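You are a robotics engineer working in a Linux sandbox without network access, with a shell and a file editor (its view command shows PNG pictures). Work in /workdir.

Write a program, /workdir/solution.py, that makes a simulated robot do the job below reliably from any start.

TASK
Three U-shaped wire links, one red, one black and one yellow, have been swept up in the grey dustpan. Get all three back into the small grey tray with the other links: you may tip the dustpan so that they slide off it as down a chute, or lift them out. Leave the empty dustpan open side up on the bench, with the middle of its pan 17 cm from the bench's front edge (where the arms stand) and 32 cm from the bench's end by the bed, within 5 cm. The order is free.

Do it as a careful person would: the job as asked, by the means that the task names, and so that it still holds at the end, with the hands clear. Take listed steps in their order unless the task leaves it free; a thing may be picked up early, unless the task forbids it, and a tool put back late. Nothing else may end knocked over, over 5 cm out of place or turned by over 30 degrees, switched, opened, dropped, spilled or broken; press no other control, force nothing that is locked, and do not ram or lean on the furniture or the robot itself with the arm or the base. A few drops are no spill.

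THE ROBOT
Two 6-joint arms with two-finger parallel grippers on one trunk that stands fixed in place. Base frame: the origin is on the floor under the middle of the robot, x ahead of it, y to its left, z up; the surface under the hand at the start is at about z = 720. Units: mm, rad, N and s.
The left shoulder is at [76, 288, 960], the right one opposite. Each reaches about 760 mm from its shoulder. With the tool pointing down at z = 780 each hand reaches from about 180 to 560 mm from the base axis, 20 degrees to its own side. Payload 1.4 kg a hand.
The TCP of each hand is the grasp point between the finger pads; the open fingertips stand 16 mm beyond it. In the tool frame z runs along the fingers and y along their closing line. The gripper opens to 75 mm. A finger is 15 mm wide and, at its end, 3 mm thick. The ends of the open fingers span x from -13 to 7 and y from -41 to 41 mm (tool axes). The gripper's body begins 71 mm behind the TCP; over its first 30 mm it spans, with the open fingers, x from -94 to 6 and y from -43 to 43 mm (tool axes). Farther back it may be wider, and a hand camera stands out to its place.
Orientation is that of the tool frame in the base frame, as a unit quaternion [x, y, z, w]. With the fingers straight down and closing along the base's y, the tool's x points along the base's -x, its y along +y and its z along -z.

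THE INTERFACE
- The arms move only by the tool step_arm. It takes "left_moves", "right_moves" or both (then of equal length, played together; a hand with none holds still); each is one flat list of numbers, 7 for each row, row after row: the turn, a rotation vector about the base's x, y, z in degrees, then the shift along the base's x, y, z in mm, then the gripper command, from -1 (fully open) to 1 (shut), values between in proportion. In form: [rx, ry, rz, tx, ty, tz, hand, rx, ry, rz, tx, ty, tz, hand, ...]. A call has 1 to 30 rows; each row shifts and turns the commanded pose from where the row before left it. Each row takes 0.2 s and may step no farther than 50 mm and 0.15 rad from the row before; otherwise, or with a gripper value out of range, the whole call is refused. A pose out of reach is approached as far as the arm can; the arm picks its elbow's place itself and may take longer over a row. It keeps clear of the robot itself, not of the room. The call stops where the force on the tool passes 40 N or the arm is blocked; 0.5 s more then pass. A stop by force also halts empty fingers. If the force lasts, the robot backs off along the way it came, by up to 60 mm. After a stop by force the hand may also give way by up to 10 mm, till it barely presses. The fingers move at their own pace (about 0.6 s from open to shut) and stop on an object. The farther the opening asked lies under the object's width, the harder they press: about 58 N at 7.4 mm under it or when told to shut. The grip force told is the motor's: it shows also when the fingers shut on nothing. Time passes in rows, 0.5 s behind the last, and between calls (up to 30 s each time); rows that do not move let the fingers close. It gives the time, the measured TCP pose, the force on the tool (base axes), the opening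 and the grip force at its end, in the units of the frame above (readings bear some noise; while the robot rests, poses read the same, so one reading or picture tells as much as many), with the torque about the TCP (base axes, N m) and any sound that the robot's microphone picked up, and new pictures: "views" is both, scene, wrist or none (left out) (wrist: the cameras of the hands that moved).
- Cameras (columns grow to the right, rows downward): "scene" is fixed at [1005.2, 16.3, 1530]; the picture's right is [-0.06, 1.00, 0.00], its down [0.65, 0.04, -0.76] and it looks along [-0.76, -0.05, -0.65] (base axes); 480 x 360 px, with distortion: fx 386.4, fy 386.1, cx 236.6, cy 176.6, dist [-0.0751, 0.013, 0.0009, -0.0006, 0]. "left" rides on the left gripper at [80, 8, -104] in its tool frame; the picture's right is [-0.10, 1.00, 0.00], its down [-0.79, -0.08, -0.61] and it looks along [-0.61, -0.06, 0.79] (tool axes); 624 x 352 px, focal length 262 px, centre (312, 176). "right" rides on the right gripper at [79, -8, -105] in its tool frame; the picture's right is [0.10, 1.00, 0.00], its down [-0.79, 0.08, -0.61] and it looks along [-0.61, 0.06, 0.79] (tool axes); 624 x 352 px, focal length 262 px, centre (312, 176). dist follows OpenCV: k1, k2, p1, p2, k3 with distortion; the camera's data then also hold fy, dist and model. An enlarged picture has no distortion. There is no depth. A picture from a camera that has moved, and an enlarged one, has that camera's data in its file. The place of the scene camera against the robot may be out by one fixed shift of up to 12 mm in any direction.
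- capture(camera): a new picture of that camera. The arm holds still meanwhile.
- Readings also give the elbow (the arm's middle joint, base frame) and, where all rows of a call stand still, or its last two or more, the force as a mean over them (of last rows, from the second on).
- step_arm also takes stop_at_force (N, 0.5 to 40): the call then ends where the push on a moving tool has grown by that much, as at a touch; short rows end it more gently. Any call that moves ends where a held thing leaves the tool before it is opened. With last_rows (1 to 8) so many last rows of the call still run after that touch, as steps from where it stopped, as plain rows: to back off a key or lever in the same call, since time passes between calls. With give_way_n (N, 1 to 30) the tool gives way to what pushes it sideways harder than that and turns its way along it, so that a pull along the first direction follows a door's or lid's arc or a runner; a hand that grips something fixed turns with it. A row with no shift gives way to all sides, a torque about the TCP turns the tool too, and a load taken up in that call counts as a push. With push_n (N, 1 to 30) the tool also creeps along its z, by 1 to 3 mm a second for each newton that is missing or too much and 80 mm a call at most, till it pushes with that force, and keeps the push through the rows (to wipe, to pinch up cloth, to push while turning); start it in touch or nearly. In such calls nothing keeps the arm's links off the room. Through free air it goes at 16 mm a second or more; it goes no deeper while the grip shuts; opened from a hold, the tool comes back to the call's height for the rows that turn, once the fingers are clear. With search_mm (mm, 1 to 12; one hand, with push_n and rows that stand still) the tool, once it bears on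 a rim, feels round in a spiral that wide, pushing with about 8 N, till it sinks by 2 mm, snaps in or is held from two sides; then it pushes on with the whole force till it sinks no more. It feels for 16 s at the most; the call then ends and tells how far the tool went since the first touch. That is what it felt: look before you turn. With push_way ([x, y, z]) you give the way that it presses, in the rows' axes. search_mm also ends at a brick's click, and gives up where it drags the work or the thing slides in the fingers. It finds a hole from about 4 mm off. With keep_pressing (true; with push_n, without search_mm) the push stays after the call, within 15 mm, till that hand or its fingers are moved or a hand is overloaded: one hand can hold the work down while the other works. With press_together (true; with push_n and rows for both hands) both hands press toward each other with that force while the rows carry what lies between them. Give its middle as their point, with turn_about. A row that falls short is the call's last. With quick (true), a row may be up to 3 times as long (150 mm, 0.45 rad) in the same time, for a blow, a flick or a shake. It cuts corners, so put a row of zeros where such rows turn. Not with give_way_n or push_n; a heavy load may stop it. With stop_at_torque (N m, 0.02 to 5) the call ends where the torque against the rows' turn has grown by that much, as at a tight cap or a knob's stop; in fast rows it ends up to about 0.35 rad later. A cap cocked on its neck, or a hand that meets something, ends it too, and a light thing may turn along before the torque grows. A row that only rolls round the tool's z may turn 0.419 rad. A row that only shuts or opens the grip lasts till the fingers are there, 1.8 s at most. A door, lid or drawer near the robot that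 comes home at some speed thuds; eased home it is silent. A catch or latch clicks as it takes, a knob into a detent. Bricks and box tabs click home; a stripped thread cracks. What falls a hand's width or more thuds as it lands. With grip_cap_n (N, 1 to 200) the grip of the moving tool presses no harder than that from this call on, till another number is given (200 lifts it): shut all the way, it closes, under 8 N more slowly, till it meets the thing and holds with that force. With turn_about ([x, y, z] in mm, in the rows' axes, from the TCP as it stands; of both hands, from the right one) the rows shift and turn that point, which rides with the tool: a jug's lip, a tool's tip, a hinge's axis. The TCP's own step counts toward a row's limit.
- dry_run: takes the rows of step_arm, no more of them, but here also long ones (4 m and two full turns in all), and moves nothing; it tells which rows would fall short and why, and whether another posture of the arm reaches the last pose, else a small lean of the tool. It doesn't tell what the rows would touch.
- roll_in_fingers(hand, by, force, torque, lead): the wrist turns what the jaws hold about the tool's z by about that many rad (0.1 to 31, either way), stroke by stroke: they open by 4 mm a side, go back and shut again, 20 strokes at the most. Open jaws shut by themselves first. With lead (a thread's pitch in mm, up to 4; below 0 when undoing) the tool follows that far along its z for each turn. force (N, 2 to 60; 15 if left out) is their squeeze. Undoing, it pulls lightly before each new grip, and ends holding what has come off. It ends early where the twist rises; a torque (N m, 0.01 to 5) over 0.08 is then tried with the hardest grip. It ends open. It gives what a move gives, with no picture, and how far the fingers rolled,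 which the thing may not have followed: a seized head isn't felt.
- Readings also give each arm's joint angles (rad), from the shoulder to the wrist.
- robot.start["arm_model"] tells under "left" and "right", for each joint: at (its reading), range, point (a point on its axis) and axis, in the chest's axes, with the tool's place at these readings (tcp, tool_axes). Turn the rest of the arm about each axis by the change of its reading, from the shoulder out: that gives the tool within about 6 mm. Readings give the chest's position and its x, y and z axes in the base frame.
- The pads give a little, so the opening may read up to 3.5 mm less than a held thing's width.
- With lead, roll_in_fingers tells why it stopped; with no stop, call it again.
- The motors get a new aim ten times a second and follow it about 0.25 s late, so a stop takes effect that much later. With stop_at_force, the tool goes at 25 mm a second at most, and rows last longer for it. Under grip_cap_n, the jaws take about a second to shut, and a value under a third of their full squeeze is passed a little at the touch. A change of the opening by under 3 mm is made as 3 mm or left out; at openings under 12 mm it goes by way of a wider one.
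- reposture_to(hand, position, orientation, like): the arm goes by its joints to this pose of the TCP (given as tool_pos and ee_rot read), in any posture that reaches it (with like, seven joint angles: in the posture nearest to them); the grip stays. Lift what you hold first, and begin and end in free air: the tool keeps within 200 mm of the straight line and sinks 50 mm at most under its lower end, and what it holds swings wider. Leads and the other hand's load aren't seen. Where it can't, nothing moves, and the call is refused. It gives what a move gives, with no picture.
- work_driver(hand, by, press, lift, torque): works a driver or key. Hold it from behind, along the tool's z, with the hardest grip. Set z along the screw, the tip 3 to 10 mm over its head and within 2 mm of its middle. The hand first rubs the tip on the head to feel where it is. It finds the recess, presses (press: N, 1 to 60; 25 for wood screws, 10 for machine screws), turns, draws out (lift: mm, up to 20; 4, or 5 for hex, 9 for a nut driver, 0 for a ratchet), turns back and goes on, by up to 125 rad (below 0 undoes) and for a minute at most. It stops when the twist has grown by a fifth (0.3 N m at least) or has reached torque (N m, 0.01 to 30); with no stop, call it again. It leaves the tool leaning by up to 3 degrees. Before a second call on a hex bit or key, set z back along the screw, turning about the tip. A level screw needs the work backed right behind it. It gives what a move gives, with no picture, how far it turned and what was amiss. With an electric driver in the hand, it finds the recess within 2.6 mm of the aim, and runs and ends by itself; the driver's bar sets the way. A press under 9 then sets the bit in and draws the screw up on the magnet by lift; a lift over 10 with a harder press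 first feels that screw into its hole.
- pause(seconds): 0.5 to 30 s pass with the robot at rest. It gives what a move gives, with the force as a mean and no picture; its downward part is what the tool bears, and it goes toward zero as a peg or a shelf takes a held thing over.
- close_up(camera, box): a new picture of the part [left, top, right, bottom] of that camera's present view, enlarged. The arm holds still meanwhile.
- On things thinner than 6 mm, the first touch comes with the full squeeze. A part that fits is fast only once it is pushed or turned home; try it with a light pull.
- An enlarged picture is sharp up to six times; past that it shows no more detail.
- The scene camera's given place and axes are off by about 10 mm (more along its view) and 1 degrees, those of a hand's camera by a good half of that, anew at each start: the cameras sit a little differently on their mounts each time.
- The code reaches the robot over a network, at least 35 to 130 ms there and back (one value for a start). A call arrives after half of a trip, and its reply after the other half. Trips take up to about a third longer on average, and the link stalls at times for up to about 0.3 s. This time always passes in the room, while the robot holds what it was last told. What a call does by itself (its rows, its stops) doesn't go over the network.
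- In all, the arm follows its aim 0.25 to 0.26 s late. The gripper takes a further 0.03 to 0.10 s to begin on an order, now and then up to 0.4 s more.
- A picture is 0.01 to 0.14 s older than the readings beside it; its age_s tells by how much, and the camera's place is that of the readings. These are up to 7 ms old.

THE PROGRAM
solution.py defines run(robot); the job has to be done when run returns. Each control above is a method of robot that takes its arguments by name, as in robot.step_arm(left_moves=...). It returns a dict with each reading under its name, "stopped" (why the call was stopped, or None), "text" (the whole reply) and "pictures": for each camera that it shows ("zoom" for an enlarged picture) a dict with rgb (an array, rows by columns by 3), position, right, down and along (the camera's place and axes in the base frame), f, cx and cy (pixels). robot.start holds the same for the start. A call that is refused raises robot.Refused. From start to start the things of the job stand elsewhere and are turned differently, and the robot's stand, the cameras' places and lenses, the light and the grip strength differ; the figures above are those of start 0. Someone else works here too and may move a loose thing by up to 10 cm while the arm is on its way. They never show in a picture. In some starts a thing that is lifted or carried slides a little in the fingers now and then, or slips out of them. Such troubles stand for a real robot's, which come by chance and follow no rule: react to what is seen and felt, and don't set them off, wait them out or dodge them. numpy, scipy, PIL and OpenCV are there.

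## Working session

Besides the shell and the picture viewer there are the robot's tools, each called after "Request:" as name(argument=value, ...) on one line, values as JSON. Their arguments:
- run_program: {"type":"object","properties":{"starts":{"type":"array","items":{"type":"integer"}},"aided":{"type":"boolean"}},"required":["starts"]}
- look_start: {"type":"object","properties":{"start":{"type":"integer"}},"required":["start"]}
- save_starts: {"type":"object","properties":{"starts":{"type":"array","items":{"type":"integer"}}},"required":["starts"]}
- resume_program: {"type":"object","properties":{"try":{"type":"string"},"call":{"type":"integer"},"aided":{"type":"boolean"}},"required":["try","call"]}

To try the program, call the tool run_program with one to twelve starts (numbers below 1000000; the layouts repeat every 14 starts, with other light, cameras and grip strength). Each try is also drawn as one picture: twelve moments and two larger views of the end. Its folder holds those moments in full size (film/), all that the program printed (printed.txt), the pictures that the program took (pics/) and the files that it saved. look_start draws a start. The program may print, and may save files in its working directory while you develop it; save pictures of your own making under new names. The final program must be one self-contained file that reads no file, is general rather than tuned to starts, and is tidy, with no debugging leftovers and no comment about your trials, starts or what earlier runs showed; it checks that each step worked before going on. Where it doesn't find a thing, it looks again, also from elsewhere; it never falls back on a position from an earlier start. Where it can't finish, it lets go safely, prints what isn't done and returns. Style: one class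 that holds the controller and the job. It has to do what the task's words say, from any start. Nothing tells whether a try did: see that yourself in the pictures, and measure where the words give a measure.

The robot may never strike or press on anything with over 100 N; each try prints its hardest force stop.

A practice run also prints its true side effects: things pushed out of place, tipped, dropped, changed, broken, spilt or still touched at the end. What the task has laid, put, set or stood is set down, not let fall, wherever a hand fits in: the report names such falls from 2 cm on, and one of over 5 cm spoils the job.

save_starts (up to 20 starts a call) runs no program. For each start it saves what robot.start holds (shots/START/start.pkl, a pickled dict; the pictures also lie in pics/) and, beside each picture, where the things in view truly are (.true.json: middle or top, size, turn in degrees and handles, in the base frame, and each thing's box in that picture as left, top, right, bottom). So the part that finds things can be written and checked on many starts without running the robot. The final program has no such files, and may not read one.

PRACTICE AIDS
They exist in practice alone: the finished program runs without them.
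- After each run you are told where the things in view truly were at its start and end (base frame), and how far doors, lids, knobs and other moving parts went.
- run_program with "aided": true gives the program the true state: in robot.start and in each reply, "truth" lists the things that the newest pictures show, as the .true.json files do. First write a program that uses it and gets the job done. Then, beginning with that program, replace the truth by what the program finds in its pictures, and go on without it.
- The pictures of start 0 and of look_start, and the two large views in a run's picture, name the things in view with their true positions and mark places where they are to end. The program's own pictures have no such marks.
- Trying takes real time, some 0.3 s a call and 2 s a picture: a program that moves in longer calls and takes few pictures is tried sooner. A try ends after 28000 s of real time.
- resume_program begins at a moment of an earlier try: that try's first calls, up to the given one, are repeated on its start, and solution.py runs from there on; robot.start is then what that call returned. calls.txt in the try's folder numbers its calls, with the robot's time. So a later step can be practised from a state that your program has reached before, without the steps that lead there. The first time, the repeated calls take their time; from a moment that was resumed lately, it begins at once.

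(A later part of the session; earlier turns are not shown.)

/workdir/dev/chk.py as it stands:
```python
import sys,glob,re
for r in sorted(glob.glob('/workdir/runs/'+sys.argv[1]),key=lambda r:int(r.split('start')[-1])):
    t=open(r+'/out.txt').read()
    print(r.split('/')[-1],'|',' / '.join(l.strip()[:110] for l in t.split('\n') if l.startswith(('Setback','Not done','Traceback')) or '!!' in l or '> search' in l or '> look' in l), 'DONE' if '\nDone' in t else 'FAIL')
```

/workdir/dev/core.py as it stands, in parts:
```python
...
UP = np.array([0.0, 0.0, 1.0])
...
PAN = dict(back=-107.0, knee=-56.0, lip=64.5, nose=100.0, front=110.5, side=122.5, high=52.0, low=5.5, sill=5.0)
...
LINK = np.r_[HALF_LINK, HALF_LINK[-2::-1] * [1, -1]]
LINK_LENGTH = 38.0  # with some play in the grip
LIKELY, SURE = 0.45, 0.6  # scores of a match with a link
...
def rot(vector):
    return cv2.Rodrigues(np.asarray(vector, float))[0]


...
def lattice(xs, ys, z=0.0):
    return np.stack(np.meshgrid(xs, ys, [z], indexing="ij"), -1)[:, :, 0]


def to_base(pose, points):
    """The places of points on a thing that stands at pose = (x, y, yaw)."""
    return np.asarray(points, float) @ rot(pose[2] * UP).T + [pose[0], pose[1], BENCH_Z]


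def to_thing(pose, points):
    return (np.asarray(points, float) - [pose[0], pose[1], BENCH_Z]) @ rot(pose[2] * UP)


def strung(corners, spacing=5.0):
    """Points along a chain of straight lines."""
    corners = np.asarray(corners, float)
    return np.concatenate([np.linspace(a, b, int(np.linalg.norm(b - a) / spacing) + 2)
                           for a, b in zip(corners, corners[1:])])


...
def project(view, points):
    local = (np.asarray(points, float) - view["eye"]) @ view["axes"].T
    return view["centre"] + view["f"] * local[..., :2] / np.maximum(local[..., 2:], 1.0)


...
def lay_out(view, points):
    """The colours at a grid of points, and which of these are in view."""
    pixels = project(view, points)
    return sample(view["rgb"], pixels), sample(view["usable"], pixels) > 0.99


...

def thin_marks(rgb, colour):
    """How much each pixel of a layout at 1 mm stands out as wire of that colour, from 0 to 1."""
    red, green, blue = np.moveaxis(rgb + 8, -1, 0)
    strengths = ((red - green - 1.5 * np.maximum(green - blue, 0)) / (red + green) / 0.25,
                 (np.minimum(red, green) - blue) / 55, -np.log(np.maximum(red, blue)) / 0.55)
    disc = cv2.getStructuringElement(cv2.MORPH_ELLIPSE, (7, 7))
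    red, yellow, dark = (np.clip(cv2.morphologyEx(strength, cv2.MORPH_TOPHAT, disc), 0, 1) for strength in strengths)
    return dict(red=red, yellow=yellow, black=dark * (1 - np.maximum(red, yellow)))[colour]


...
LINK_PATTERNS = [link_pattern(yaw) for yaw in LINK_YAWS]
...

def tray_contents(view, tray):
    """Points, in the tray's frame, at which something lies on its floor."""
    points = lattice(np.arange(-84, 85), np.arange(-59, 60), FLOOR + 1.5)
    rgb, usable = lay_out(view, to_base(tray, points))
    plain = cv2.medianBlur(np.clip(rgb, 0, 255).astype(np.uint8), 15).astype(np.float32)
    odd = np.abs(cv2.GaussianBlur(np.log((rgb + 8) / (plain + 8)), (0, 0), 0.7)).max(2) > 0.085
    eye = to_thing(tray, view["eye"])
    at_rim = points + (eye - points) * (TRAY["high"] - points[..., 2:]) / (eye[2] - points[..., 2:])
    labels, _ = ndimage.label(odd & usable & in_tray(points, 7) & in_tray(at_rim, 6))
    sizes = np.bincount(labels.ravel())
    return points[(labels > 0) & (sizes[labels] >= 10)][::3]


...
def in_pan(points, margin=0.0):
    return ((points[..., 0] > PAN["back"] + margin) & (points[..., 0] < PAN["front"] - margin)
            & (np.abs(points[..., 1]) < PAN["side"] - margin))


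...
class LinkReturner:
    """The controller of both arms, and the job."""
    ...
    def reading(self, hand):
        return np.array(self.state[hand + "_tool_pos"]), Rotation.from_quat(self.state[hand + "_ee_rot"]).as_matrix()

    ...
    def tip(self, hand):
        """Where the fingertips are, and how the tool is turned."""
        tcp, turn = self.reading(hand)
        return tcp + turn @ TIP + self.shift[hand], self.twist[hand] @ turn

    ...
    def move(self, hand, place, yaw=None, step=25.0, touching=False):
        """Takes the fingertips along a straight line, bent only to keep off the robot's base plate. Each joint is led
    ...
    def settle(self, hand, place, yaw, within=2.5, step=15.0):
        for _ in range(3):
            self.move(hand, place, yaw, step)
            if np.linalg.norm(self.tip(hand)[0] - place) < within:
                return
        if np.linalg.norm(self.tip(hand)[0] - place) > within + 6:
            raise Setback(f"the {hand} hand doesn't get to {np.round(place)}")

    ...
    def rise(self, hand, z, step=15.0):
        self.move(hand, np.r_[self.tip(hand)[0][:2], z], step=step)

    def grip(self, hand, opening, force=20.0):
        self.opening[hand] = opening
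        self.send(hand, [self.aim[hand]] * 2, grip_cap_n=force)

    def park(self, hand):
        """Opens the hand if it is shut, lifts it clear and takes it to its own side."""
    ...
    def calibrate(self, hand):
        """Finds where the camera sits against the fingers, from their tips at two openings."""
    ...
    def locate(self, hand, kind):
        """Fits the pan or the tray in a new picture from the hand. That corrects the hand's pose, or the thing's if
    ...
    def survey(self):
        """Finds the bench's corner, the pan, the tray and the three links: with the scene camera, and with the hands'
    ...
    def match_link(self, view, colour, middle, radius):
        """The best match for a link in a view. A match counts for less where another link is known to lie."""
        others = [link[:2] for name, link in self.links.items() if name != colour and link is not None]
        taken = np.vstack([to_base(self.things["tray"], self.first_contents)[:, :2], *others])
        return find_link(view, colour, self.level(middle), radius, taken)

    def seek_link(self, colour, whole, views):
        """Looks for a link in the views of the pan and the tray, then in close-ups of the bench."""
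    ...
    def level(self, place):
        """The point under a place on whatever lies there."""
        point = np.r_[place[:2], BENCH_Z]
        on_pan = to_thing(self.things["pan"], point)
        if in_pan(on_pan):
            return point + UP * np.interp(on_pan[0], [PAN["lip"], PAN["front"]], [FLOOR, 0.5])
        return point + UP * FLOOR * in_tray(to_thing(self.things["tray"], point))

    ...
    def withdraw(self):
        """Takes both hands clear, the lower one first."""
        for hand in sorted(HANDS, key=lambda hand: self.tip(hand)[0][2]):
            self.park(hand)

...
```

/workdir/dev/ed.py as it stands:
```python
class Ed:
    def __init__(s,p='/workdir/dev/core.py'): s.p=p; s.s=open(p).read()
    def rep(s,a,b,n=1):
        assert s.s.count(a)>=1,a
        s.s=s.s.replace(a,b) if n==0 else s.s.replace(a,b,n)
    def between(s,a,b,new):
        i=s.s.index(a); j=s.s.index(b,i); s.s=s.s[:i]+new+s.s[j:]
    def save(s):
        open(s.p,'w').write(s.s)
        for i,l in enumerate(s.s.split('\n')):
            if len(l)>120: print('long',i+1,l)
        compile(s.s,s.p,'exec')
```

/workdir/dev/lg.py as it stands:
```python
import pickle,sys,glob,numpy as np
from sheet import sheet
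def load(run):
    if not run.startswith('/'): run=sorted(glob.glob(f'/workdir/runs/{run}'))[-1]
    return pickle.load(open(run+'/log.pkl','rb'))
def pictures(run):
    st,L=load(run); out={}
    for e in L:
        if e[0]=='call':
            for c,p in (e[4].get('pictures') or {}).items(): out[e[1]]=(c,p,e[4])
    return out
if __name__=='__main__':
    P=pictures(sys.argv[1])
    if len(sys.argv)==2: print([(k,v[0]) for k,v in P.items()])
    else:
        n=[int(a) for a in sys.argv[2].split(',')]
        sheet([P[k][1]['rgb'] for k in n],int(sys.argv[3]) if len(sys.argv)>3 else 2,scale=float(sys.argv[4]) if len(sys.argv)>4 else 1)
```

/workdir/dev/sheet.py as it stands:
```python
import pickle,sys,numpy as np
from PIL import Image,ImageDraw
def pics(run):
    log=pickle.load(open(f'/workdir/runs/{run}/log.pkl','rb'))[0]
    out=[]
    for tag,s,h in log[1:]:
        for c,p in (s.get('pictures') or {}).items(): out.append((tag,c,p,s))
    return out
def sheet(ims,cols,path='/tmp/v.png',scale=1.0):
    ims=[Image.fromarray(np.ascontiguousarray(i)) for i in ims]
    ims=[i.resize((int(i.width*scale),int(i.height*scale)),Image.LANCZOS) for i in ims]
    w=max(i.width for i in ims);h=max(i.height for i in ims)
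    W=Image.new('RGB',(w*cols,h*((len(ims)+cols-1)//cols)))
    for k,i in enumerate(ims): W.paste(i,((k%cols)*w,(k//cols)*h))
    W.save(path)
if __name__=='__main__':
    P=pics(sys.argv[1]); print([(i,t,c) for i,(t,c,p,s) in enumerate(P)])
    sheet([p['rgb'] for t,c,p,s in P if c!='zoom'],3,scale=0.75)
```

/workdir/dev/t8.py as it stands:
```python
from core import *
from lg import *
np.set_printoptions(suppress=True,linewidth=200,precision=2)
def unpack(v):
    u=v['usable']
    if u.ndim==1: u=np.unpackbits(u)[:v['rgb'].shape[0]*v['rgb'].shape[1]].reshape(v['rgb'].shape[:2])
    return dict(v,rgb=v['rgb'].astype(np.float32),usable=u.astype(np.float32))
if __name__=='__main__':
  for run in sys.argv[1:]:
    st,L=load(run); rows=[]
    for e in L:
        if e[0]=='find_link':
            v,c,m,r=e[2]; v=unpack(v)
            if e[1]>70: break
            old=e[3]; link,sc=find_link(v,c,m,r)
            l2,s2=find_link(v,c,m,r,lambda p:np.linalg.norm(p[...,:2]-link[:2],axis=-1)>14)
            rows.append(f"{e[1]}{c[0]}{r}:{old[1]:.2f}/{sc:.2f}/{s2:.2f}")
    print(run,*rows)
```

```bash
cd /workdir; python dev/chk.py '013_*' | cut -c1-420; grep -E "^(The|Setback|Not|Done|survey|find_spot|pick|search)" runs/013_start22/out.txt | sed -E 's/\{pan.*\} \{/{/; s/corner.*contents//' | cut -c1-170
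```

```text
013_start14 |  DONE
013_start15 | !! 60 stopped in row 13 (right hand): the held thing left the tool; the commanded pose is now the measured one / Setback: the red link has slipped out of the right hand. / !! 82 stopped in row 30 (left hand): the held thing left the tool; the commanded pose is now the measured one  / Setback: the red link has slipped out of the left hand. / > search_by_hand(black) #91 / > search_by_hand(black) #130 / > 
013_start16 | !! 84 stopped in row 15 (left hand): the held thing left the tool; the commanded pose is now the measured one  / Setback: the red link has slipped out of the left hand. DONE
013_start17 |  DONE
013_start18 | !! 102 stopped in row 10 (right hand): the held thing left the tool; the commanded pose is now the measured on / Setback: the red link has slipped out of the right hand. DONE
013_start19 | !! 39 stopped in row 4 (left hand): the held thing left the tool; the commanded pose is now the measured one [ / Setback: stopped in row 4 (left hand): the held thing left the tool; the commanded pose is now the measured on / !! 80 stopped in row 29 (left hand): the held thing left the tool; the commanded pose is now the measured one  / Setback: the red link has slipped out of the left hand. DONE
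013_start20 | !! 26 stopped in row 4 (left hand): the held thing left the tool; the commanded pose is now the measured one [ / Setback: stopped in row 4 (left hand): the held thing left the tool; the commanded pose is now the measured on DONE
013_start21 |  DONE
013_start22 | !! 41 stopped in row 14 (left hand): the held thing left the tool; the commanded pose is now the measured one  / Setback: the yellow link has slipped out of the left hand. / Setback: the left hand has missed the yellow link. / !! 90 stopped in row 12 (left hand): the held thing left the tool; the commanded pose is now the measured one  / Setback: the black link has slipped out of the left hand. / > sear
013_start23 |  DONE
survey() -> None {yellow: [365.1 -75.4 1.586], black: [415.1 -54.4 1.592], red: [465.1 -74.4 1.592]}  273 #5 cpu 2.6
The right hand takes the yellow link to the other.
pick(right, yellow) -> ([364.1 -72.4 723.5], 1.57) #16
find_spot(right, yellow, pan) -> ([344.9 -39.0 723.5], 1.57) #19
survey() -> None {yellow: [345.3 -38.4 1.589], black: [415.3 -54.4 1.591], red: [465.3 -74.4 1.593]}  268 #28 cpu 2.3
The left hand takes the yellow link to the tray.
pick(left, yellow) -> ([346.3 -38.4 723.5], 4.72) #39
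Setback: the yellow link has slipped out of the left hand.
survey() -> None {yellow: [353.5 41.6 2.331], black: [415.5 -54.4 1.592], red: [465.5 -74.4 1.588]}  269 #48 cpu 2.4
The left hand takes the yellow link to the tray.
Setback: the left hand has missed the yellow link.
survey() -> None {yellow: [362.8 53.7 2.423], black: [412.8 -57.3 1.580], red: [462.8 -76.3 1.584]}  265 #62 cpu 2.3
The right hand takes the black link to the other.
pick(right, black) -> ([411.8 -54.3 723.5], 1.60) #69
find_spot(right, black, pan) -> ([382.0 -22.0 723.5], 1.31) #72
survey() -> None {yellow: [363.0 54.6 2.424], black: [381.0 -24.4 1.311], red: [463.0 -76.4 1.583]}  268 #81 cpu 2.5
The left hand takes the black link to the tray.
pick(left, black) -> ([379.8 -22.5 723.5], 4.46) #88
Setback: the black link has slipped out of the left hand.
survey() -> None {yellow: [363.0 54.6 2.427], black: None, red: [463.0 -76.4 1.584]}  266 #119 cpu 6.1
The right hand takes the red link to the other.
pick(right, red) -> ([463.0 -73.4 723.5], 1.58) #126
find_spot(right, red, pan) -> ([372.2 -22.2 723.5], 1.57) #129
survey() -> None {yellow: [362.7 54.6 2.422], black: None, red: [371.7 -23.4 1.586]}  263 #160 cpu 7.4
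The left hand takes the red link to the tray.
pick(left, red) -> ([371.6 -22.4 723.5], 4.74) #168
find_spot(left, red, tray) -> ([365.9 243.0 723.5], 0.79) #172
survey() -> None {yellow: [362.7 54.6 2.423], black: None, red: [366.4 244.9 3.932]}  474 #183 cpu 3.5
The left hand takes the yellow link to the tray.
pick(left, yellow) -> ([358.4 57.6 720.0], 5.56) #191
find_spot(left, yellow, tray) -> ([335.7 209.6 723.5], 5.76) #194
survey() -> None {yellow: [332.4 211.9 2.619], black: None, red: [366.4 244.9 3.932]}  647 #205 cpu 3.5
The dustpan goes to its place.
survey() -> None {yellow: [332.4 211.9 2.619], black: [374.5 2.342 1.766], red: [366.4 244.9 3.933]}  649 #224 cpu 3.4
The left hand takes the black link to the tray.
pick(left, black) -> ([371.9 9.3 720.0], 4.91) #231
find_spot(left, black, tray) -> ([308.7 180.1 723.5], 5.50) #234
survey() -> None {yellow: [332.3 211.9 2.618], black: [310.3 178.9 2.354], red: [367.3 244.9 3.932]}  814 #243 cpu 2.9
Done: the three links lie in the tray and the dustpan stands in its place.
```

```bash
cd /workdir; awk '/#48 cpu/{f=1} f{print} /#62 cpu/{exit}' runs/013_start22/out.txt | grep -v "^ fit\|find_link.*\(black\|red\)" | cut -c1-200; awk '/#88$/{f=1} f{print} /#119 cpu/{exit}' runs/013_start22/out.txt | grep  "find_link.*black\|!!\|locate" | cut -c1-170; cd dev; python lg.py 013_start22 | cut -c1-700
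```

```text
survey() -> None {pan: [415.5 -58.4 1.579], tray: [343.4 195.9 0.833]} {yellow: [353.5 41.6 2.331], black: [415.5 -54.4 1.592], red: [465.5 -74.4 1.588]} corner [236.0 -503.1 0.000] contents 269 #48 c
The left hand takes the yellow link to the tray.
> pick(left, yellow) #48
 calibrate(left) -> None [11.3 -2.850 -7.1] #48
 move(left, [351.4 43.7 826.0], 5.47) -> None err [-1.8 -0.1 -0.2] F [-7.2  6.2  0.4] gap 36.0 t 89.0 #49
  fit pan {pose: [411.2 -61.3 1.571], change: [0.016 -0.016 -1.464], share: 0.98, merit: 128.39, spread: [1.405 0.956 0.005 0.013 0.013 2.343]}
 locate(left, pan) -> (<view>, True) shift [11.9 -15.5 0.594] twist [-3.5 -4.2  2.2] #50
 find_link(<view>, yellow, [353.5 41.6 721.2], 130, <(275, 2)>) -> ([351.5 42.6 2.332], 0.96) #50
 move(left, [349.4 44.7 750.9], 5.47) -> None err [-1.3  0.7 -0.8] F [2.  0.1 1.2] gap 36.0 t 92.0 #51
  fit pan {pose: [417.3 -59.1 1.588], change: [0.002 -0.001 0.603], share: 0.99, merit: 98.80, spread: [0.340 0.623 0.004 0.015 0.007 1.286]}
 locate(left, pan) -> (<view>, True) shift [11.0 -14.2 1.197] twist [-3.4 -4.2  1.7] #52
 find_link(<view>, yellow, [351.5 42.6 721.1], 60, <(275, 2)>) -> ([352.5 42.6 2.331], 0.94) #52
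 move(left, [350.4 44.7 732.9], 5.47, 15.00) -> None err [ 1.6 -0.4  1. ] F [-3.8  3.   1.3] gap 36.0 t 94.4 #53
 move(left, [350.4 44.7 718.9], 5.47) -> None err [ 0.9 -1.9 11.4] F [-4.4  3.9  8. ] gap 36.0 t 96.2 #54
 grip(left, 0.00, 16.00) -> None gap 0.0 force 44.8 #55
Setback: the left hand has missed the yellow link.
grip(left, 25.00) -> None gap 25.0 force 0.1 #56
move(left, [352.3 43.1 765.0]) -> None err [-0.1  0.2 -1.2] F [-0.1  0.3 -2.2] gap 25.0 t 102.0 #57
move(left, [352.3 43.1 815.0]) -> None err [ 0.3  0.9 -0.6] F [-2.6  1.5 -2. ] gap 25.0 t 103.6 #58
move(left, [275.0 320.0 960.0], 0.00) -> None err [-0.5 -1.3  1.4] F [ 2.3 -0.5  0.7] gap 25.0 t 107.0 #59
> survey() #59
 find_link(<view>, yellow, [412.8 -61.3 723.5], 125, <(275, 2)>) -> ([362.8 53.7 2.423], 0.94) #62
 find_link(<view>, yellow, [343.3 195.9 723.5], 90, <(275, 2)>) -> ([405.3 216.9 0.280], 0.14) #62
survey() -> None {pan: [412.8 -61.3 1.592], tray: [343.3 195.9 0.833]} {yellow: [362.8 53.7 2.423], black: [412.8 -57.3 1.580], red: [462.8 -76.3 1.584]} corner [236.0 -503.1 0.000] contents 265 #62 c
   !! 90 stopped in row 12 (left hand): the held thing left the tool; the commanded pose is now the measured one []
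 find_link(<view>, black, [413.0 -61.4 723.5], 125, <(275, 2)>) -> ([381.0 30.6 1.775], 0.34) #97
 find_link(<view>, black, [343.3 195.9 723.5], 90, <(275, 2)>) -> ([376.3 191.9 5.799], 0.24) #97
 find_link(<view>, black, [376.4 50.9 720.0], 130, <(275, 2)>) -> ([379.4 30.9 1.832], 0.34) #98
 find_link(<view>, black, [377.0 122.5 720.0], 130, <(275, 2)>) -> ([380.0 28.5 1.791], 0.35) #99
  locate(left, pan) -> (<view>, True) shift [10.6 -14.4 -0.658] twist [-4.  -5.   2.4] #101
  find_link(<view>, black, [376.4 50.9 720.0], 150, <(275, 2)>) -> ([531.4 -9.1 1.566], 0.23) #101
  locate(left, pan) -> (<view>, True) shift [10.9 -13.5 -0.492] twist [-3.9 -5.2  2.1] #103
  find_link(<view>, black, [376.4 50.9 720.0], 150, <(275, 2)>) -> ([371.4 182.9 5.523], 0.36) #103
  locate(left, tray) -> (<view>, True) shift [15.6 -11.8 -1.856] twist [-2.7 -5.3  2.2] #106
  find_link(<view>, black, [343.3 195.9 723.5], 150, <(275, 2)>) -> ([371.3 176.9 5.984], 0.29) #106
  locate(left, tray) -> (<view>, True) shift [17.6 -7.9 -1.504] twist [-1.8 -5.8  1.8] #108
  find_link(<view>, black, [343.3 195.9 723.5], 150, <(275, 2)>) -> ([372.3 177.9 5.891], 0.33) #108
  locate(right, pan) -> (<view>, True) shift [12.5 -7.4 5.617] twist [-0.5  1.4  4.3] #111
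  find_link(<view>, black, [413.0 -61.4 723.5], 150, <(275, 2)>) -> ([563.0 -215.4 4.725], 0.32) #111
  locate(right, pan) -> (<view>, True) shift [17.9 -7.3 3.472] twist [-1.   1.6  4.3] #113
  find_link(<view>, black, [413.0 -61.4 723.5], 150, <(275, 2)>) -> ([562.0 -109.4 1.629], 0.36) #113
  locate(left, tray) -> (<view>, True) shift [13.0 -14.7 -0.697] twist [-2.2 -5.3  2.1] #116
  find_link(<view>, black, [377.0 122.5 720.0], 150, <(275, 2)>) -> ([372.0 176.5 6.002], 0.31) #116
  locate(left, tray) -> (<view>, True) shift [16.2 -12.0 -2.000] twist [-2.  -5.2  1.9] #118
  find_link(<view>, black, [377.0 122.5 720.0], 150, <(275, 2)>) -> ([373.0 178.5 5.982], 0.32) #118
[(3, 'scene'), (4, 'zoom'), (5, 'zoom'), (7, 'right'), (9, 'right'), (11, 'right'), (13, 'right'), (19, 'right'), (26, 'scene'), (27, 'zoom'), (28, 'zoom'), (30, 'left'), (32, 'left'), (34, 'left'), (36, 'left'), (46, 'scene'), (47, 'zoom'), (48, 'zoom'), (50, 'left'), (52, 'left'), (60, 'scene'), (61, 'zoom'), (62, 'zoom'), (64, 'right'), (66, 'right'), (72, 'right'), (79, 'scene'), (80, 'zoom'), (81, 'zoom'), (83, 'left'), (85, 'left'), (95, 'scene'), (96, 'zoom'), (97, 'zoom'), (98, 'zoom'), (99, 'zoom'), (101, 'left'), (103, 'left'), (106, 'left'), (108, 'left'), (111, 'right'), (113, 'right'), (116, 'left'), (118, 'left'), (121, 'right'), (123, 'right'), (129, 'right'), (136, 'scene'), 
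```

```bash
cd /workdir/dev; python lg.py 013_start22 52,96,101,103 2 1.0
```

```text
(no output)
```

View /tmp/v.png

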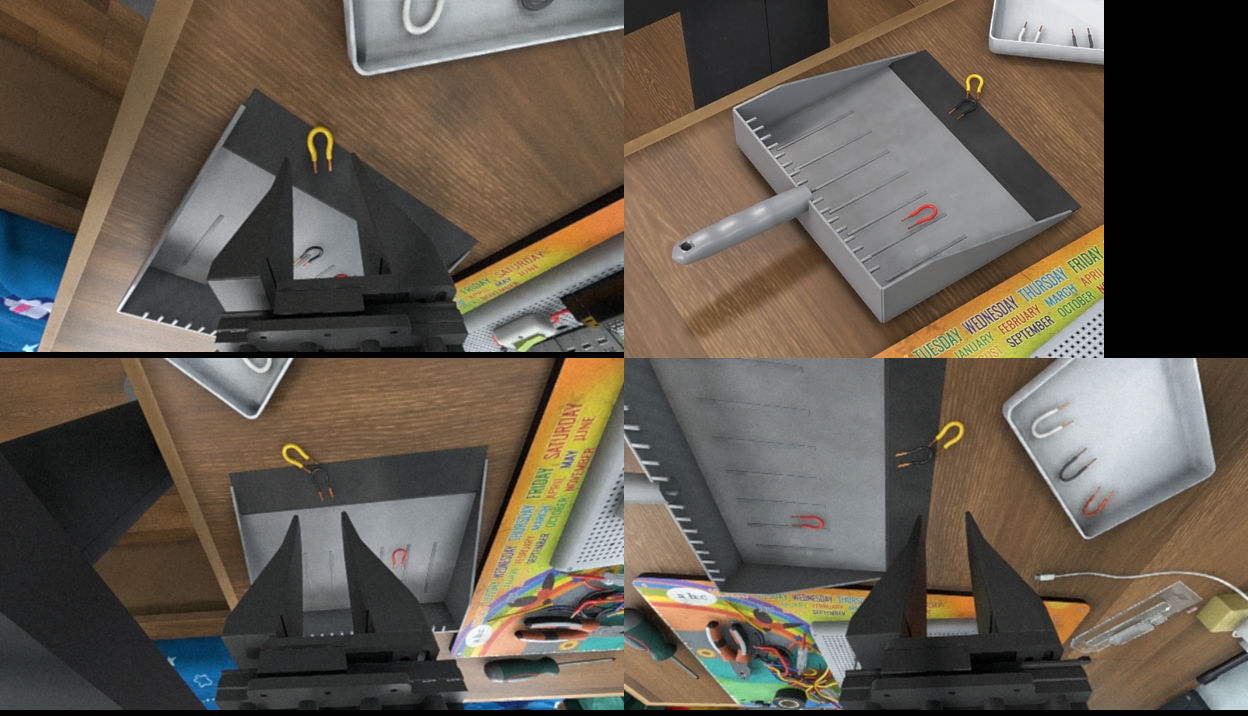

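```bash
cd /workdir; awk '/!! 82/{f=1} f{print}' runs/013_start15/out.txt | grep  "find_link.*black" | cut -c1-150 | head -9; grep "find_link.*black" runs/013_start19/out.txt | tail -4| cut -c1-150; cd dev; python lg.py 013_start15 | cut -c400-800
```

```text
 find_link(<view>, black, [351.9 -100.3 723.5], 125, <(609, 2)>) -> ([406.9 -185.3 4.635], 0.38) #89
 find_link(<view>, black, [314.1 134.2 723.5], 90, <(609, 2)>) -> ([334.1 113.2 2.643], 0.57) #89
 find_link(<view>, black, [334.2 114.2 723.5], 130, <(609, 2)>) -> ([334.2 113.2 2.647], 0.56) #90
 find_link(<view>, black, [332.7 72.2 723.5], 130, <(609, 2)>) -> ([334.7 113.2 2.663], 0.57) #91
  find_link(<view>, black, [334.2 114.2 723.5], 150, <(609, 2)>) -> ([334.2 115.2 2.656], 0.45) #93
  find_link(<view>, black, [334.2 114.2 723.5], 150, <(609, 2)>) -> ([333.2 115.2 2.627], 0.50) #95
  find_link(<view>, black, [314.1 134.2 723.5], 150, <(609, 2)>) -> ([334.1 115.2 2.722], 0.46) #98
  find_link(<view>, black, [314.1 134.2 723.5], 150, <(609, 2)>) -> ([334.1 115.2 2.632], 0.46) #100
  find_link(<view>, black, [351.9 -100.3 723.5], 150, <(609, 2)>) -> ([506.9 32.7 4.689], 0.26) #103
 find_link(<view>, black, [381.6 -153.7 723.5], 125, <(554, 2)>) -> ([352.6 -265.7 3.424], 0.23) #106
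 find_link(<view>, black, [389.7 230.8 723.5], 90, <(554, 2)>) -> ([410.7 233.8 1.565], 0.63) #106
 find_link(<view>, black, [410.7 233.8 723.5], 130, <(554, 2)>) -> ([409.7 233.8 1.555], 0.62) #107
 find_link(<view>, black, [385.2 93.8 720.0], 130, <(554, 2)>) -> ([406.2 231.8 1.596], 0.42) #108
'), (89, 'zoom'), (90, 'zoom'), (91, 'zoom'), (93, 'left'), (95, 'left'), (98, 'left'), (100, 'left'), (103, 'right'), (105, 'right'), (108, 'left'), (110, 'left'), (113, 'right'), (115, 'right'), (126, 'scene'), (127, 'zoom'), (128, 'zoom'), (129, 'zoom'), (130, 'zoom'), (132, 'left'), (134, 'left'), (137, 'left'), (139, 'left'), (142, 'right'), (144, 'right'), (147, 'left'), (149, 'left'), (151, 
```

```bash
cd /workdir/dev; cat > t12.py <<'E'
from t8 import *
import core,re,glob
def find2(view,middle,radius,pan,gain,cop):
    steps = np.arange(-radius - 20, radius + 21, 1.0)
    points = lattice(steps, steps, 1.5) + middle
    rgb, usable = lay_out(view, points)
    loc=to_thing(pan,points); lip=in_pan(loc)&(loc[...,0]>PAN['lip'])
    marks = np.minimum(thin_marks(rgb,'black')*np.where(lip,gain,1),1).astype(np.float32) * ndimage.binary_erosion(usable, iterations=2)
    scores = np.array([cv2.filter2D(marks, -1, p, borderType=cv2.BORDER_CONSTANT) for p in LINK_PATTERNS])
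    scores*=ndimage.binary_dilation(lip,iterations=8)
    t,r,c=np.unravel_index(scores.argmax(), scores.shape)
    return scores.max(),points[r,c,:2],marks
def pans(run):
    out=[]
    for l in open(run+'/out.txt'):
        m=re.match(r"survey.*pan: \[(.*?)\].*#(\d+)",l)
        if m: out.append((int(m[2]),np.array(m[1].split(),float)))
    return out
for run in sys.argv[1:]:
    run='/workdir/runs/'+run; st,L=load(run); P=pans(run); seen=set(); row=[]
    for e in L:
        if e[0]=='find_link' and e[1] not in seen:
            v,c,m,r=e[2]; scene=v['eye'][2]>1300
            pan=min(P,key=lambda p:abs(p[0]-e[1]))[1]
            if np.linalg.norm(m[:2]-pan[:2])>150: continue
            seen.add(e[1]); v=unpack(v)
            if 'start22' in run and not 90<e[1]<150: continue
            if 'start22' not in run and len(row)>7: break
            s=[find2(v,to_base(pan,[85,0,3]),120,pan,g,0) for g in (2,3,4)]
            row.append(f"{e[1]}{'s' if scene else 'h'}:"+'/'.join(f"{a[0]:.2f}" for a in s)+(str(s[1][1].round()) if 'start22' in run else ''))
    print(run[-11:],*row)
E
python t12.py 013_start22 013_start14 013_start15 013_start16 013_start17 013_start18 013_start19 013_start20 013_start21 013_start23
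```

```text
013_start22 97s:0.53/0.60/0.63[381.  31.] 98s:0.59/0.66/0.69[381.  30.] 99s:0.53/0.60/0.63[381.  31.] 101h:0.31/0.40/0.46[379.  33.] 103h:0.40/0.45/0.45[377.  32.] 111h:0.33/0.41/0.46[378.  31.] 113h:0.18/0.27/0.34[526.  23.] 121h:0.16/0.23/0.28[535.  21.] 123h:0.16/0.17/0.18[539.   5.] 138s:0.47/0.57/0.60[380.  32.] 139s:0.57/0.66/0.69[382.  27.] 140s:0.45/0.55/0.57[381.  31.] 142h:0.34/0.40/0.44[380.  32.] 144h:0.31/0.38/0.39[377.  32.]
013_start14 5s:0.15/0.17/0.21 11h:0.20/0.27/0.33 13h:0.15/0.20/0.24 28s:0.15/0.19/0.24 35h:0.17/0.25/0.31 37h:0.27/0.33/0.36 55s:0.13/0.15/0.19 57h:0.19/0.25/0.32
013_start15 5s:0.15/0.19/0.22 11h:0.16/0.22/0.27 13h:0.15/0.19/0.23 29s:0.15/0.20/0.25 31h:0.21/0.31/0.39 33h:0.17/0.25/0.31 51s:0.17/0.19/0.23 53h:0.15/0.22/0.29
013_start16 5s:0.25/0.33/0.40 11h:0.11/0.11/0.11 13h:0.15/0.16/0.16 28s:0.23/0.30/0.35 30h:0.20/0.28/0.34 32h:0.27/0.35/0.39 47s:0.23/0.28/0.33 58h:0.16/0.18/0.22
013_start17 5s:0.21/0.25/0.31 11h:0.00/0.00/0.00 13h:0.05/0.05/0.05 28s:0.20/0.27/0.31 30h:0.17/0.21/0.25 32h:0.23/0.28/0.32 49s:0.21/0.28/0.33 56h:0.12/0.17/0.21
013_start18 5s:0.24/0.28/0.30 11h:0.21/0.29/0.35 13h:0.22/0.27/0.29 29s:0.24/0.27/0.31 35h:0.17/0.24/0.29 37h:0.27/0.33/0.36 53s:0.28/0.31/0.32 55h:0.26/0.33/0.37
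013_start19 5s:0.22/0.26/0.30 11h:0.21/0.29/0.33 13h:0.31/0.36/0.36 28s:0.20/0.25/0.28 30h:0.22/0.30/0.35 32h:0.26/0.33/0.37 46s:0.19/0.25/0.29 53h:0.16/0.19/0.23
013_start20 5s:0.26/0.28/0.31 16h:0.16/0.22/0.27 18h:0.14/0.14/0.15 33s:0.24/0.27/0.30 35h:0.20/0.28/0.34 37h:0.23/0.29/0.33 52s:0.25/0.27/0.30 54h:0.13/0.13/0.14
013_start21 5s:0.26/0.37/0.41 11h:0.00/0.00/0.00 13h:0.12/0.12/0.12 28s:0.30/0.43/0.49 30h:0.36/0.45/0.48 32h:0.41/0.48/0.50 47s:0.29/0.40/0.45 49h:0.29/0.38/0.40
013_start23 5s:0.24/0.34/0.41 11h:0.15/0.22/0.27 13h:0.14/0.18/0.23 32s:0.23/0.27/0.33 39h:0.18/0.26/0.32 41h:0.25/0.33/0.38 56s:0.24/0.28/0.33 58h:0.23/0.31/0.34
```

```bash
cd /workdir/dev; python - <<'E'
from ed import Ed
e=Ed()
e.between('def thin_marks(rgb, colour):','def tray_contents(','''def thin_marks(rgb):
    """How much each pixel of a layout at 1 mm stands out as wire of each colour, from 0 to 1."""
    red, green, blue = np.moveaxis(rgb + 8, -1, 0)
    strengths = dict(red=(red - green - 1.5 * np.maximum(green - blue, 0)) / (red + green) / 0.25,
                     yellow=(np.minimum(red, green) - blue) / 55, black=-np.log(np.maximum(red, blue)) / 0.55,
                     copper=(red - blue) / (red + blue) / 0.16)
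    disc = cv2.getStructuringElement(cv2.MORPH_ELLIPSE, (7, 7))
    marks = {name: np.clip(cv2.morphologyEx(image, cv2.MORPH_TOPHAT, disc), 0, 1) for name, image in strengths.items()}
    marks["black"] *= 1 - np.maximum(marks["red"], marks["yellow"])
    return marks


def wire_pattern(lines, yaw):
    """Weights, at 1 mm, that add up the marks on these lines, so turned, and take off those beside them."""
    points = np.concatenate([strung(line, 0.5) for line in lines]) @ rot(yaw * UP)[:2, :2].T
    away = KDTree(points).query(lattice(np.arange(-23, 24), np.arange(-23, 24))[..., :2])[0]
    wire, beside = np.clip(1.6 - away, 0, 1), (away > 3) & (away < 5.5)
    return (wire / wire.sum() - beside / beside.sum()).astype(np.float32)


LINK_YAWS = np.radians(np.arange(0, 360, 7.5))
LINK_PATTERNS = [wire_pattern([LINK], yaw) for yaw in LINK_YAWS]
END_PATTERNS = [wire_pattern(COPPER_ENDS, yaw) for yaw in LINK_YAWS]


def find_link(view, colour, middle, radius, pan, taken):
    """The best match for a link near the middle, on its level: the pose, and a score from 0 to 1 that is cut near
    the taken places. On the pan's black lip the black link is faint, so its copper ends count too."""
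    steps = np.arange(-radius - 20, radius + 21, 1.0)
    points = lattice(steps, steps, 1.5) + middle
    rgb, usable = lay_out(view, points)
    marks, usable = thin_marks(rgb), ndimage.binary_erosion(usable, iterations=2)

    def match(name, patterns):
        return np.array([cv2.filter2D(marks[name] * usable, -1, pattern, borderType=cv2.BORDER_CONSTANT)
                         for pattern in patterns]).clip(0, 1)

    scores = match(colour, LINK_PATTERNS)
    if colour == "black":
        local = to_thing(pan, points)
        on_lip = in_pan(local) & (local[..., 0] > PAN["lip"])
        scores = np.maximum(scores, on_lip * np.sqrt(np.minimum(2.5 * scores, 1) * match("copper", END_PATTERNS)))
    scores *= np.where(KDTree(taken).query(points[..., :2], distance_upper_bound=10)[0] < 10, 0.75, 1.0)
    turn, row, column = np.unravel_index(scores.argmax(), scores.shape)
    near = scores[np.arange(turn - 2, turn + 3) % len(scores), max(row - 2, 0):row + 3, max(column - 2, 0):column + 3]
    weights = np.maximum(near.max((1, 2)) - 0.85 * near.max(), 1e-9)
    yaw = LINK_YAWS[turn] + LINK_YAWS[1] * np.average(np.arange(-2, 3), weights=weights)
    return np.r_[points[row, column, :2], yaw], float(near.max())


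''')
e.rep("LINK_LENGTH = 38.0","COPPER_ENDS = np.array([[[-14.5, 5.3], [-8, 5.3]], [[-14.5, -5.3], [-8, -5.3]]])\nLINK_LENGTH = 38.0")
e.save()
E
cat > t13.py <<'E'
from t8 import *
import core,re,glob
def pans(run):
    out=[]
    for l in open(run+'/out.txt'):
        m=re.match(r"survey.*pan: \[(.*?)\].*#(\d+)",l)
        if m: out.append((int(m[2]),np.array(m[1].split(),float)))
    return out
for run in sys.argv[1:]:
    run='/workdir/runs/'+run; st,L=load(run); P=pans(run); seen=set(); row=[]
    for e in L:
        if e[0]=='find_link' and e[1] not in seen:
            v,c,m,r=e[2]; scene=v['eye'][2]>1300
            pan=min(P,key=lambda p:abs(p[0]-e[1]))[1]
            if np.linalg.norm(m[:2]-pan[:2])>150: continue
            seen.add(e[1]); v=unpack(v)
            if 'start22' in run and not 45<e[1]<205: continue
            if 'start22' not in run and len(row)>9: break
            v['usable']=v['usable'].copy()
            # blank the pan floor
            px=project(v,to_base(pan,[[-100,-120,3],[-100,120,3],[58,120,3],[58,-120,3]]))
            if np.abs(px).max()<5000: cv2.fillConvexPoly(v['usable'],px.astype(np.int32),0)
            p,s=find_link(v,'black',to_base(pan,[85,0,3]),100,pan,np.array([[0,0.]]))
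            row.append(f"{e[1]}{'s' if scene else 'h'}:{s:.2f}"+(str(p.round(1)) if 'start22' in run and s>0.4 else ''))
    print(run[-11:],*row)
E
python t13.py 013_start22 013_start14 013_start16  013_start18 013_start19 013_start21 013_start23
```

```text
013_start22 48s:0.51[354.8  44.6   2.1] 50h:0.42[353.8  45.6   2.1] 52h:0.49[352.8  47.6   2.1] 62s:0.36 64h:0.07 66h:0.08 81s:0.36 83h:0.32 85h:0.36 97s:0.85[380.2  31.6   1.7] 98s:0.83[381.2  29.6   1.7] 99s:0.85[380.2  31.6   1.7] 101h:0.46[379.2  31.6   1.8] 103h:0.58[378.2  31.6   1.9] 111h:0.60[377.2  31.6   1.9] 113h:0.05 121h:0.05 123h:0.05 138s:0.76[380.2  31.6   1.7] 139s:0.82[380.2  30.6   1.6] 140s:0.71[379.8  31.6   1.7] 142h:0.52[378.8  31.6   1.8] 144h:0.55[376.8  31.6   1.9] 152h:0.70[376.8  31.6   1.9] 154h:0.06 162h:0.50[380.8  28.6   1.8] 164h:0.57[378.8  31.6   1.8] 181s:0.76[379.8  31.6   1.7] 182s:0.85[380.8  29.6   1.7] 183s:0.76[379.8  31.6   1.7] 185h:0.48[378.8  31.6   2. ] 187h:0.58[378.8  31.6   2. ] 203s:0.75[380.   31.5   1.7] 204s:0.81[381.   29.5   1.7]
013_start14 5s:0.12 11h:0.08 13h:0.09 28s:0.11 35h:0.09 37h:0.15 55s:0.09 57h:0.10 59h:0.08 75s:0.09
013_start16 5s:0.11 11h:0.00 13h:0.02 28s:0.10 30h:0.07 32h:0.12 47s:0.10 58h:0.07 60h:0.09 75s:0.10
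013_start18 5s:0.11 11h:0.13 13h:0.09 29s:0.11 35h:0.13 37h:0.08 53s:0.10 55h:0.10 57h:0.11 73s:0.10
013_start19 5s:0.08 11h:0.10 13h:0.18 28s:0.08 30h:0.10 32h:0.13 46s:0.08 53h:0.11 55h:0.10 71s:0.11
013_start21 5s:0.10 11h:0.00 13h:0.00 28s:0.10 30h:0.13 32h:0.22 47s:0.11 49h:0.15 51h:0.04 67s:0.09
013_start23 5s:0.10 11h:0.12 13h:0.11 32s:0.10 39h:0.07 41h:0.10 56s:0.10 58h:0.11 60h:0.11 75s:0.09
```

```bash
cd /workdir/dev; python - <<'E'
from ed import Ed
e=Ed()
e.between('    def match_link(self','    def seek_link(','''    def match_link(self, view, colour, middle, radius):
        """The best match for a link in a view. It counts for less where another link is known to lie, and for more
        where this one was last seen."""
        others = [link[:2] for name, link in self.links.items() if name != colour and link is not None]
        taken = np.vstack([to_base(self.things["tray"], self.first_contents)[:, :2], *others])
        link, score = find_link(view, colour, self.level(middle), radius, self.things["pan"], taken)
        known = self.last_seen.get(colour) if self.links[colour] is None else self.links[colour]
        return link, score + 0.15 * (known is not None and np.linalg.norm(link[:2] - known[:2]) < 15)

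''')
e.save()
E
cat > x_lip.py <<'E'

def run(robot):
    import sys
    np.set_printoptions(suppress=True, linewidth=220, precision=1)
    sys.stdout=open('out.txt','w',buffering=1)
    j=LinkReturner(robot)
    j.withdraw(); j.survey(); h='left'; j.calibrate(h)
    pan=j.things['pan']; j.grip(h,0.0)
    for yaw,y in ((pan[2]-np.pi/2-0.3,-20),):
      for x in (45,60,70,80,90,100,106,112,120,135):
        place=to_base(pan,[x,y,0])
        j.move(h,place+40*UP,yaw); j.locate(h,'pan'); pan=j.things['pan']; place=to_base(pan,[x,y,0])
        j.settle(h,place+18*UP,yaw)
        out=[]
        for z in (3,-2,-6):
            j.move(h,place+z*UP,yaw,step=5,touching=True)
            out.append((to_thing(pan,j.tip(h)[0]),j.state[h+'_contact_force'][2]))
        print(x,*out,'shift',j.shift[h],'raw',j.reading(h)[0])
        j.rise(h,760)
    j.park(h)
E
cat core.py x_lip.py > ../solution.py
```

```text
(no output)
```

Request:
run_program(starts=[7], aided=true)

```text
start 7: the program ran to its end; ended at 127 s after 86 calls; force stops 0; side effects: none; picture: runs/014_start7/film.png
truly, at the start (base frame, mm): narrow red wire link middle [400.0, -24.0, 725.0], turned -90.0 degrees; grey link tray middle [332.0, 282.0, 731.0], turned 9.0 degrees; narrow black wire link middle [350.0, -4.0, 725.0], turned -90.0 degrees; narrow yellow wire link middle [300.0, -24.0, 725.0], turned -90.0 degrees; dustpan middle [350.0, -68.0, 752.0], turned 90.0 degrees; bench front top [300.0, 100.0, 720.0], turned -90.0 degrees; wide white wire link middle [291.0, 243.0, 725.0], turned 88.0 degrees; wide grey wire link middle [343.0, 251.0, 725.0], turned 111.0 degrees; wide orange wire link middle [395.0, 260.0, 725.0], turned 134.0 degrees; charging cable plug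 middle [458.0, 261.0, 723.0], turned -78.0 degrees; breaker lever middle [588.0, 151.0, 779.0], turned to -22.0 degrees (shut -22.0, open 22.0); 8 cm straight yellow wire middle [570.0, -135.0, 732.0]; green rocker switch middle [600.0, 59.0, 765.0], turned to -8.0 degrees (shut -8.0, open 8.0); yellow feed lead middle [626.0, 163.0, 780.0]; red switch lead middle [608.0, 88.0, 752.0]; 8 cm gently bent dark blue wire middle [614.0, -131.0, 731.0]
truly, at the end (base frame, mm): narrow red wire link middle [400.0, -24.0, 725.0], turned -90.0 degrees; grey link tray middle [332.0, 282.0, 731.0], turned 9.0 degrees; narrow black wire link middle [350.0, -4.0, 725.0], turned -90.0 degrees; narrow yellow wire link middle [300.0, -24.0, 725.0], turned -90.0 degrees; dustpan middle [350.0, -68.0, 752.0], turned 90.0 degrees; bench front top [300.0, 100.0, 720.0], turned -90.0 degrees; wide white wire link middle [291.0, 243.0, 725.0], turned 88.0 degrees; wide grey wire link middle [343.0, 251.0, 725.0], turned 111.0 degrees; wide orange wire link middle [395.0, 260.0, 725.0], turned 134.0 degrees; charging cable plug middle [458.0, 261.0, 723.0], turned -78.0 degrees; white charging cable middle [451.0, 449.0, 749.0]; feed lead breaker end middle [575.0, 184.0, 755.0], turned -82.0 degrees; empty blister pack middle [553.0, 442.0, 725.0], turned -28.0 degrees; breaker lever middle [588.0, 151.0, 779.0], turned to -22.0 degrees (shut -22.0, open 22.0); white charger middle [490.0, 569.0, 771.0], turned -77.0 degrees; long-nose pliers middle [630.0, 248.0, 737.0], turned -8.0 degrees
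truly, parts that move: breaker lever turns from -22 (shut) to 22 (open) degrees: -22 at the start, -22 to -22 on the way, -22 at the end; green rocker switch turns from -8 (shut) to 8 (open) degrees: -8 at the start, -8 to -8 on the way, -8 at the end
```

```bash
cd /workdir; cat $(ls -d runs/*_start7 | tail -1)/out.txt | sed 's/array//g'
```

```text
45 (([ 46.7, -20.3,   8.2]), 5.1) (([ 45.1, -19. ,   8. ]), 6.2) (([ 46.2, -20. ,   7.8]), 8.0) shift [-6.  19.1  3.4] raw [370.   33.6 740.4]
60 (([ 59.1, -22.1,   7.8]), 3.0) (([ 57.5, -23.5,   7.4]), 6.1) (([ 57.4, -23.3,   7.1]), 8.5) shift [-8.1 17.5  2.9] raw [375.3  46.6 740.2]
70 (([ 71.3, -18.8,  10.4]), 5.5) (([ 71.1, -18.5,  10. ]), 9.5) (([ 71.3, -18.6,   9.9]), 8.0) shift [-7.9 17.4  2.8] raw [370.8  60.3 743.1]
80 (([ 80.1, -19.5,   9. ]), 5.3) (([ 80.1, -19.8,   8.8]), 5.8) (([ 78.8, -18.7,   8.6]), 8.2) shift [-8.1 17.3  2.7] raw [371.1  68.1 741.9]
90 (([ 89.2, -19. ,   7.2]), 3.6) (([ 90.7, -20.4,   7.3]), 5.2) (([ 89. , -19.3,   6.9]), 6.9) shift [-7.6 17.2  2.7] raw [371.3  78.3 740.2]
100 (([ 99. , -21.5,   5.8]), 1.7) (([ 99.3, -21.6,   5.3]), 4.7) (([ 98.9, -21.4,   5.2]), 6.6) shift [-7.6 17.3  2.6] raw [373.3  88.2 738.6]
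106 (([105.2, -19.2,   4.5]), 1.0) (([106.3, -20.6,   4.3]), 4.4) (([105.8, -20.3,   4.1]), 5.8) shift [-7.7 16.9  2.5] raw [372.3  95.4 737.5]
112 (([110. , -22.6,   4.5]), 2.8) (([110.3, -22.9,   3.7]), 5.6) (([110.2, -22.9,   3.4]), 6.0) shift [-7.7 17.   2.5] raw [375.   99.8 736.8]
120 (([117.8, -22.1,   4.8]), 1.1) (([119.5, -22.1,   2.6]), 4.4) (([119.2, -21.9,   2.4]), 6.0) shift [-7.9 16.7  2.5] raw [374.2 109.1 735.8]
135 (([134.7, -20. ,   3. ]), 2.0) (([133.8, -20.7,   2.3]), 5.0) (([133.7, -20.7,   2. ]), 6.6) shift [-8.  16.5  2.6] raw [373.3 123.8 735.4]
```

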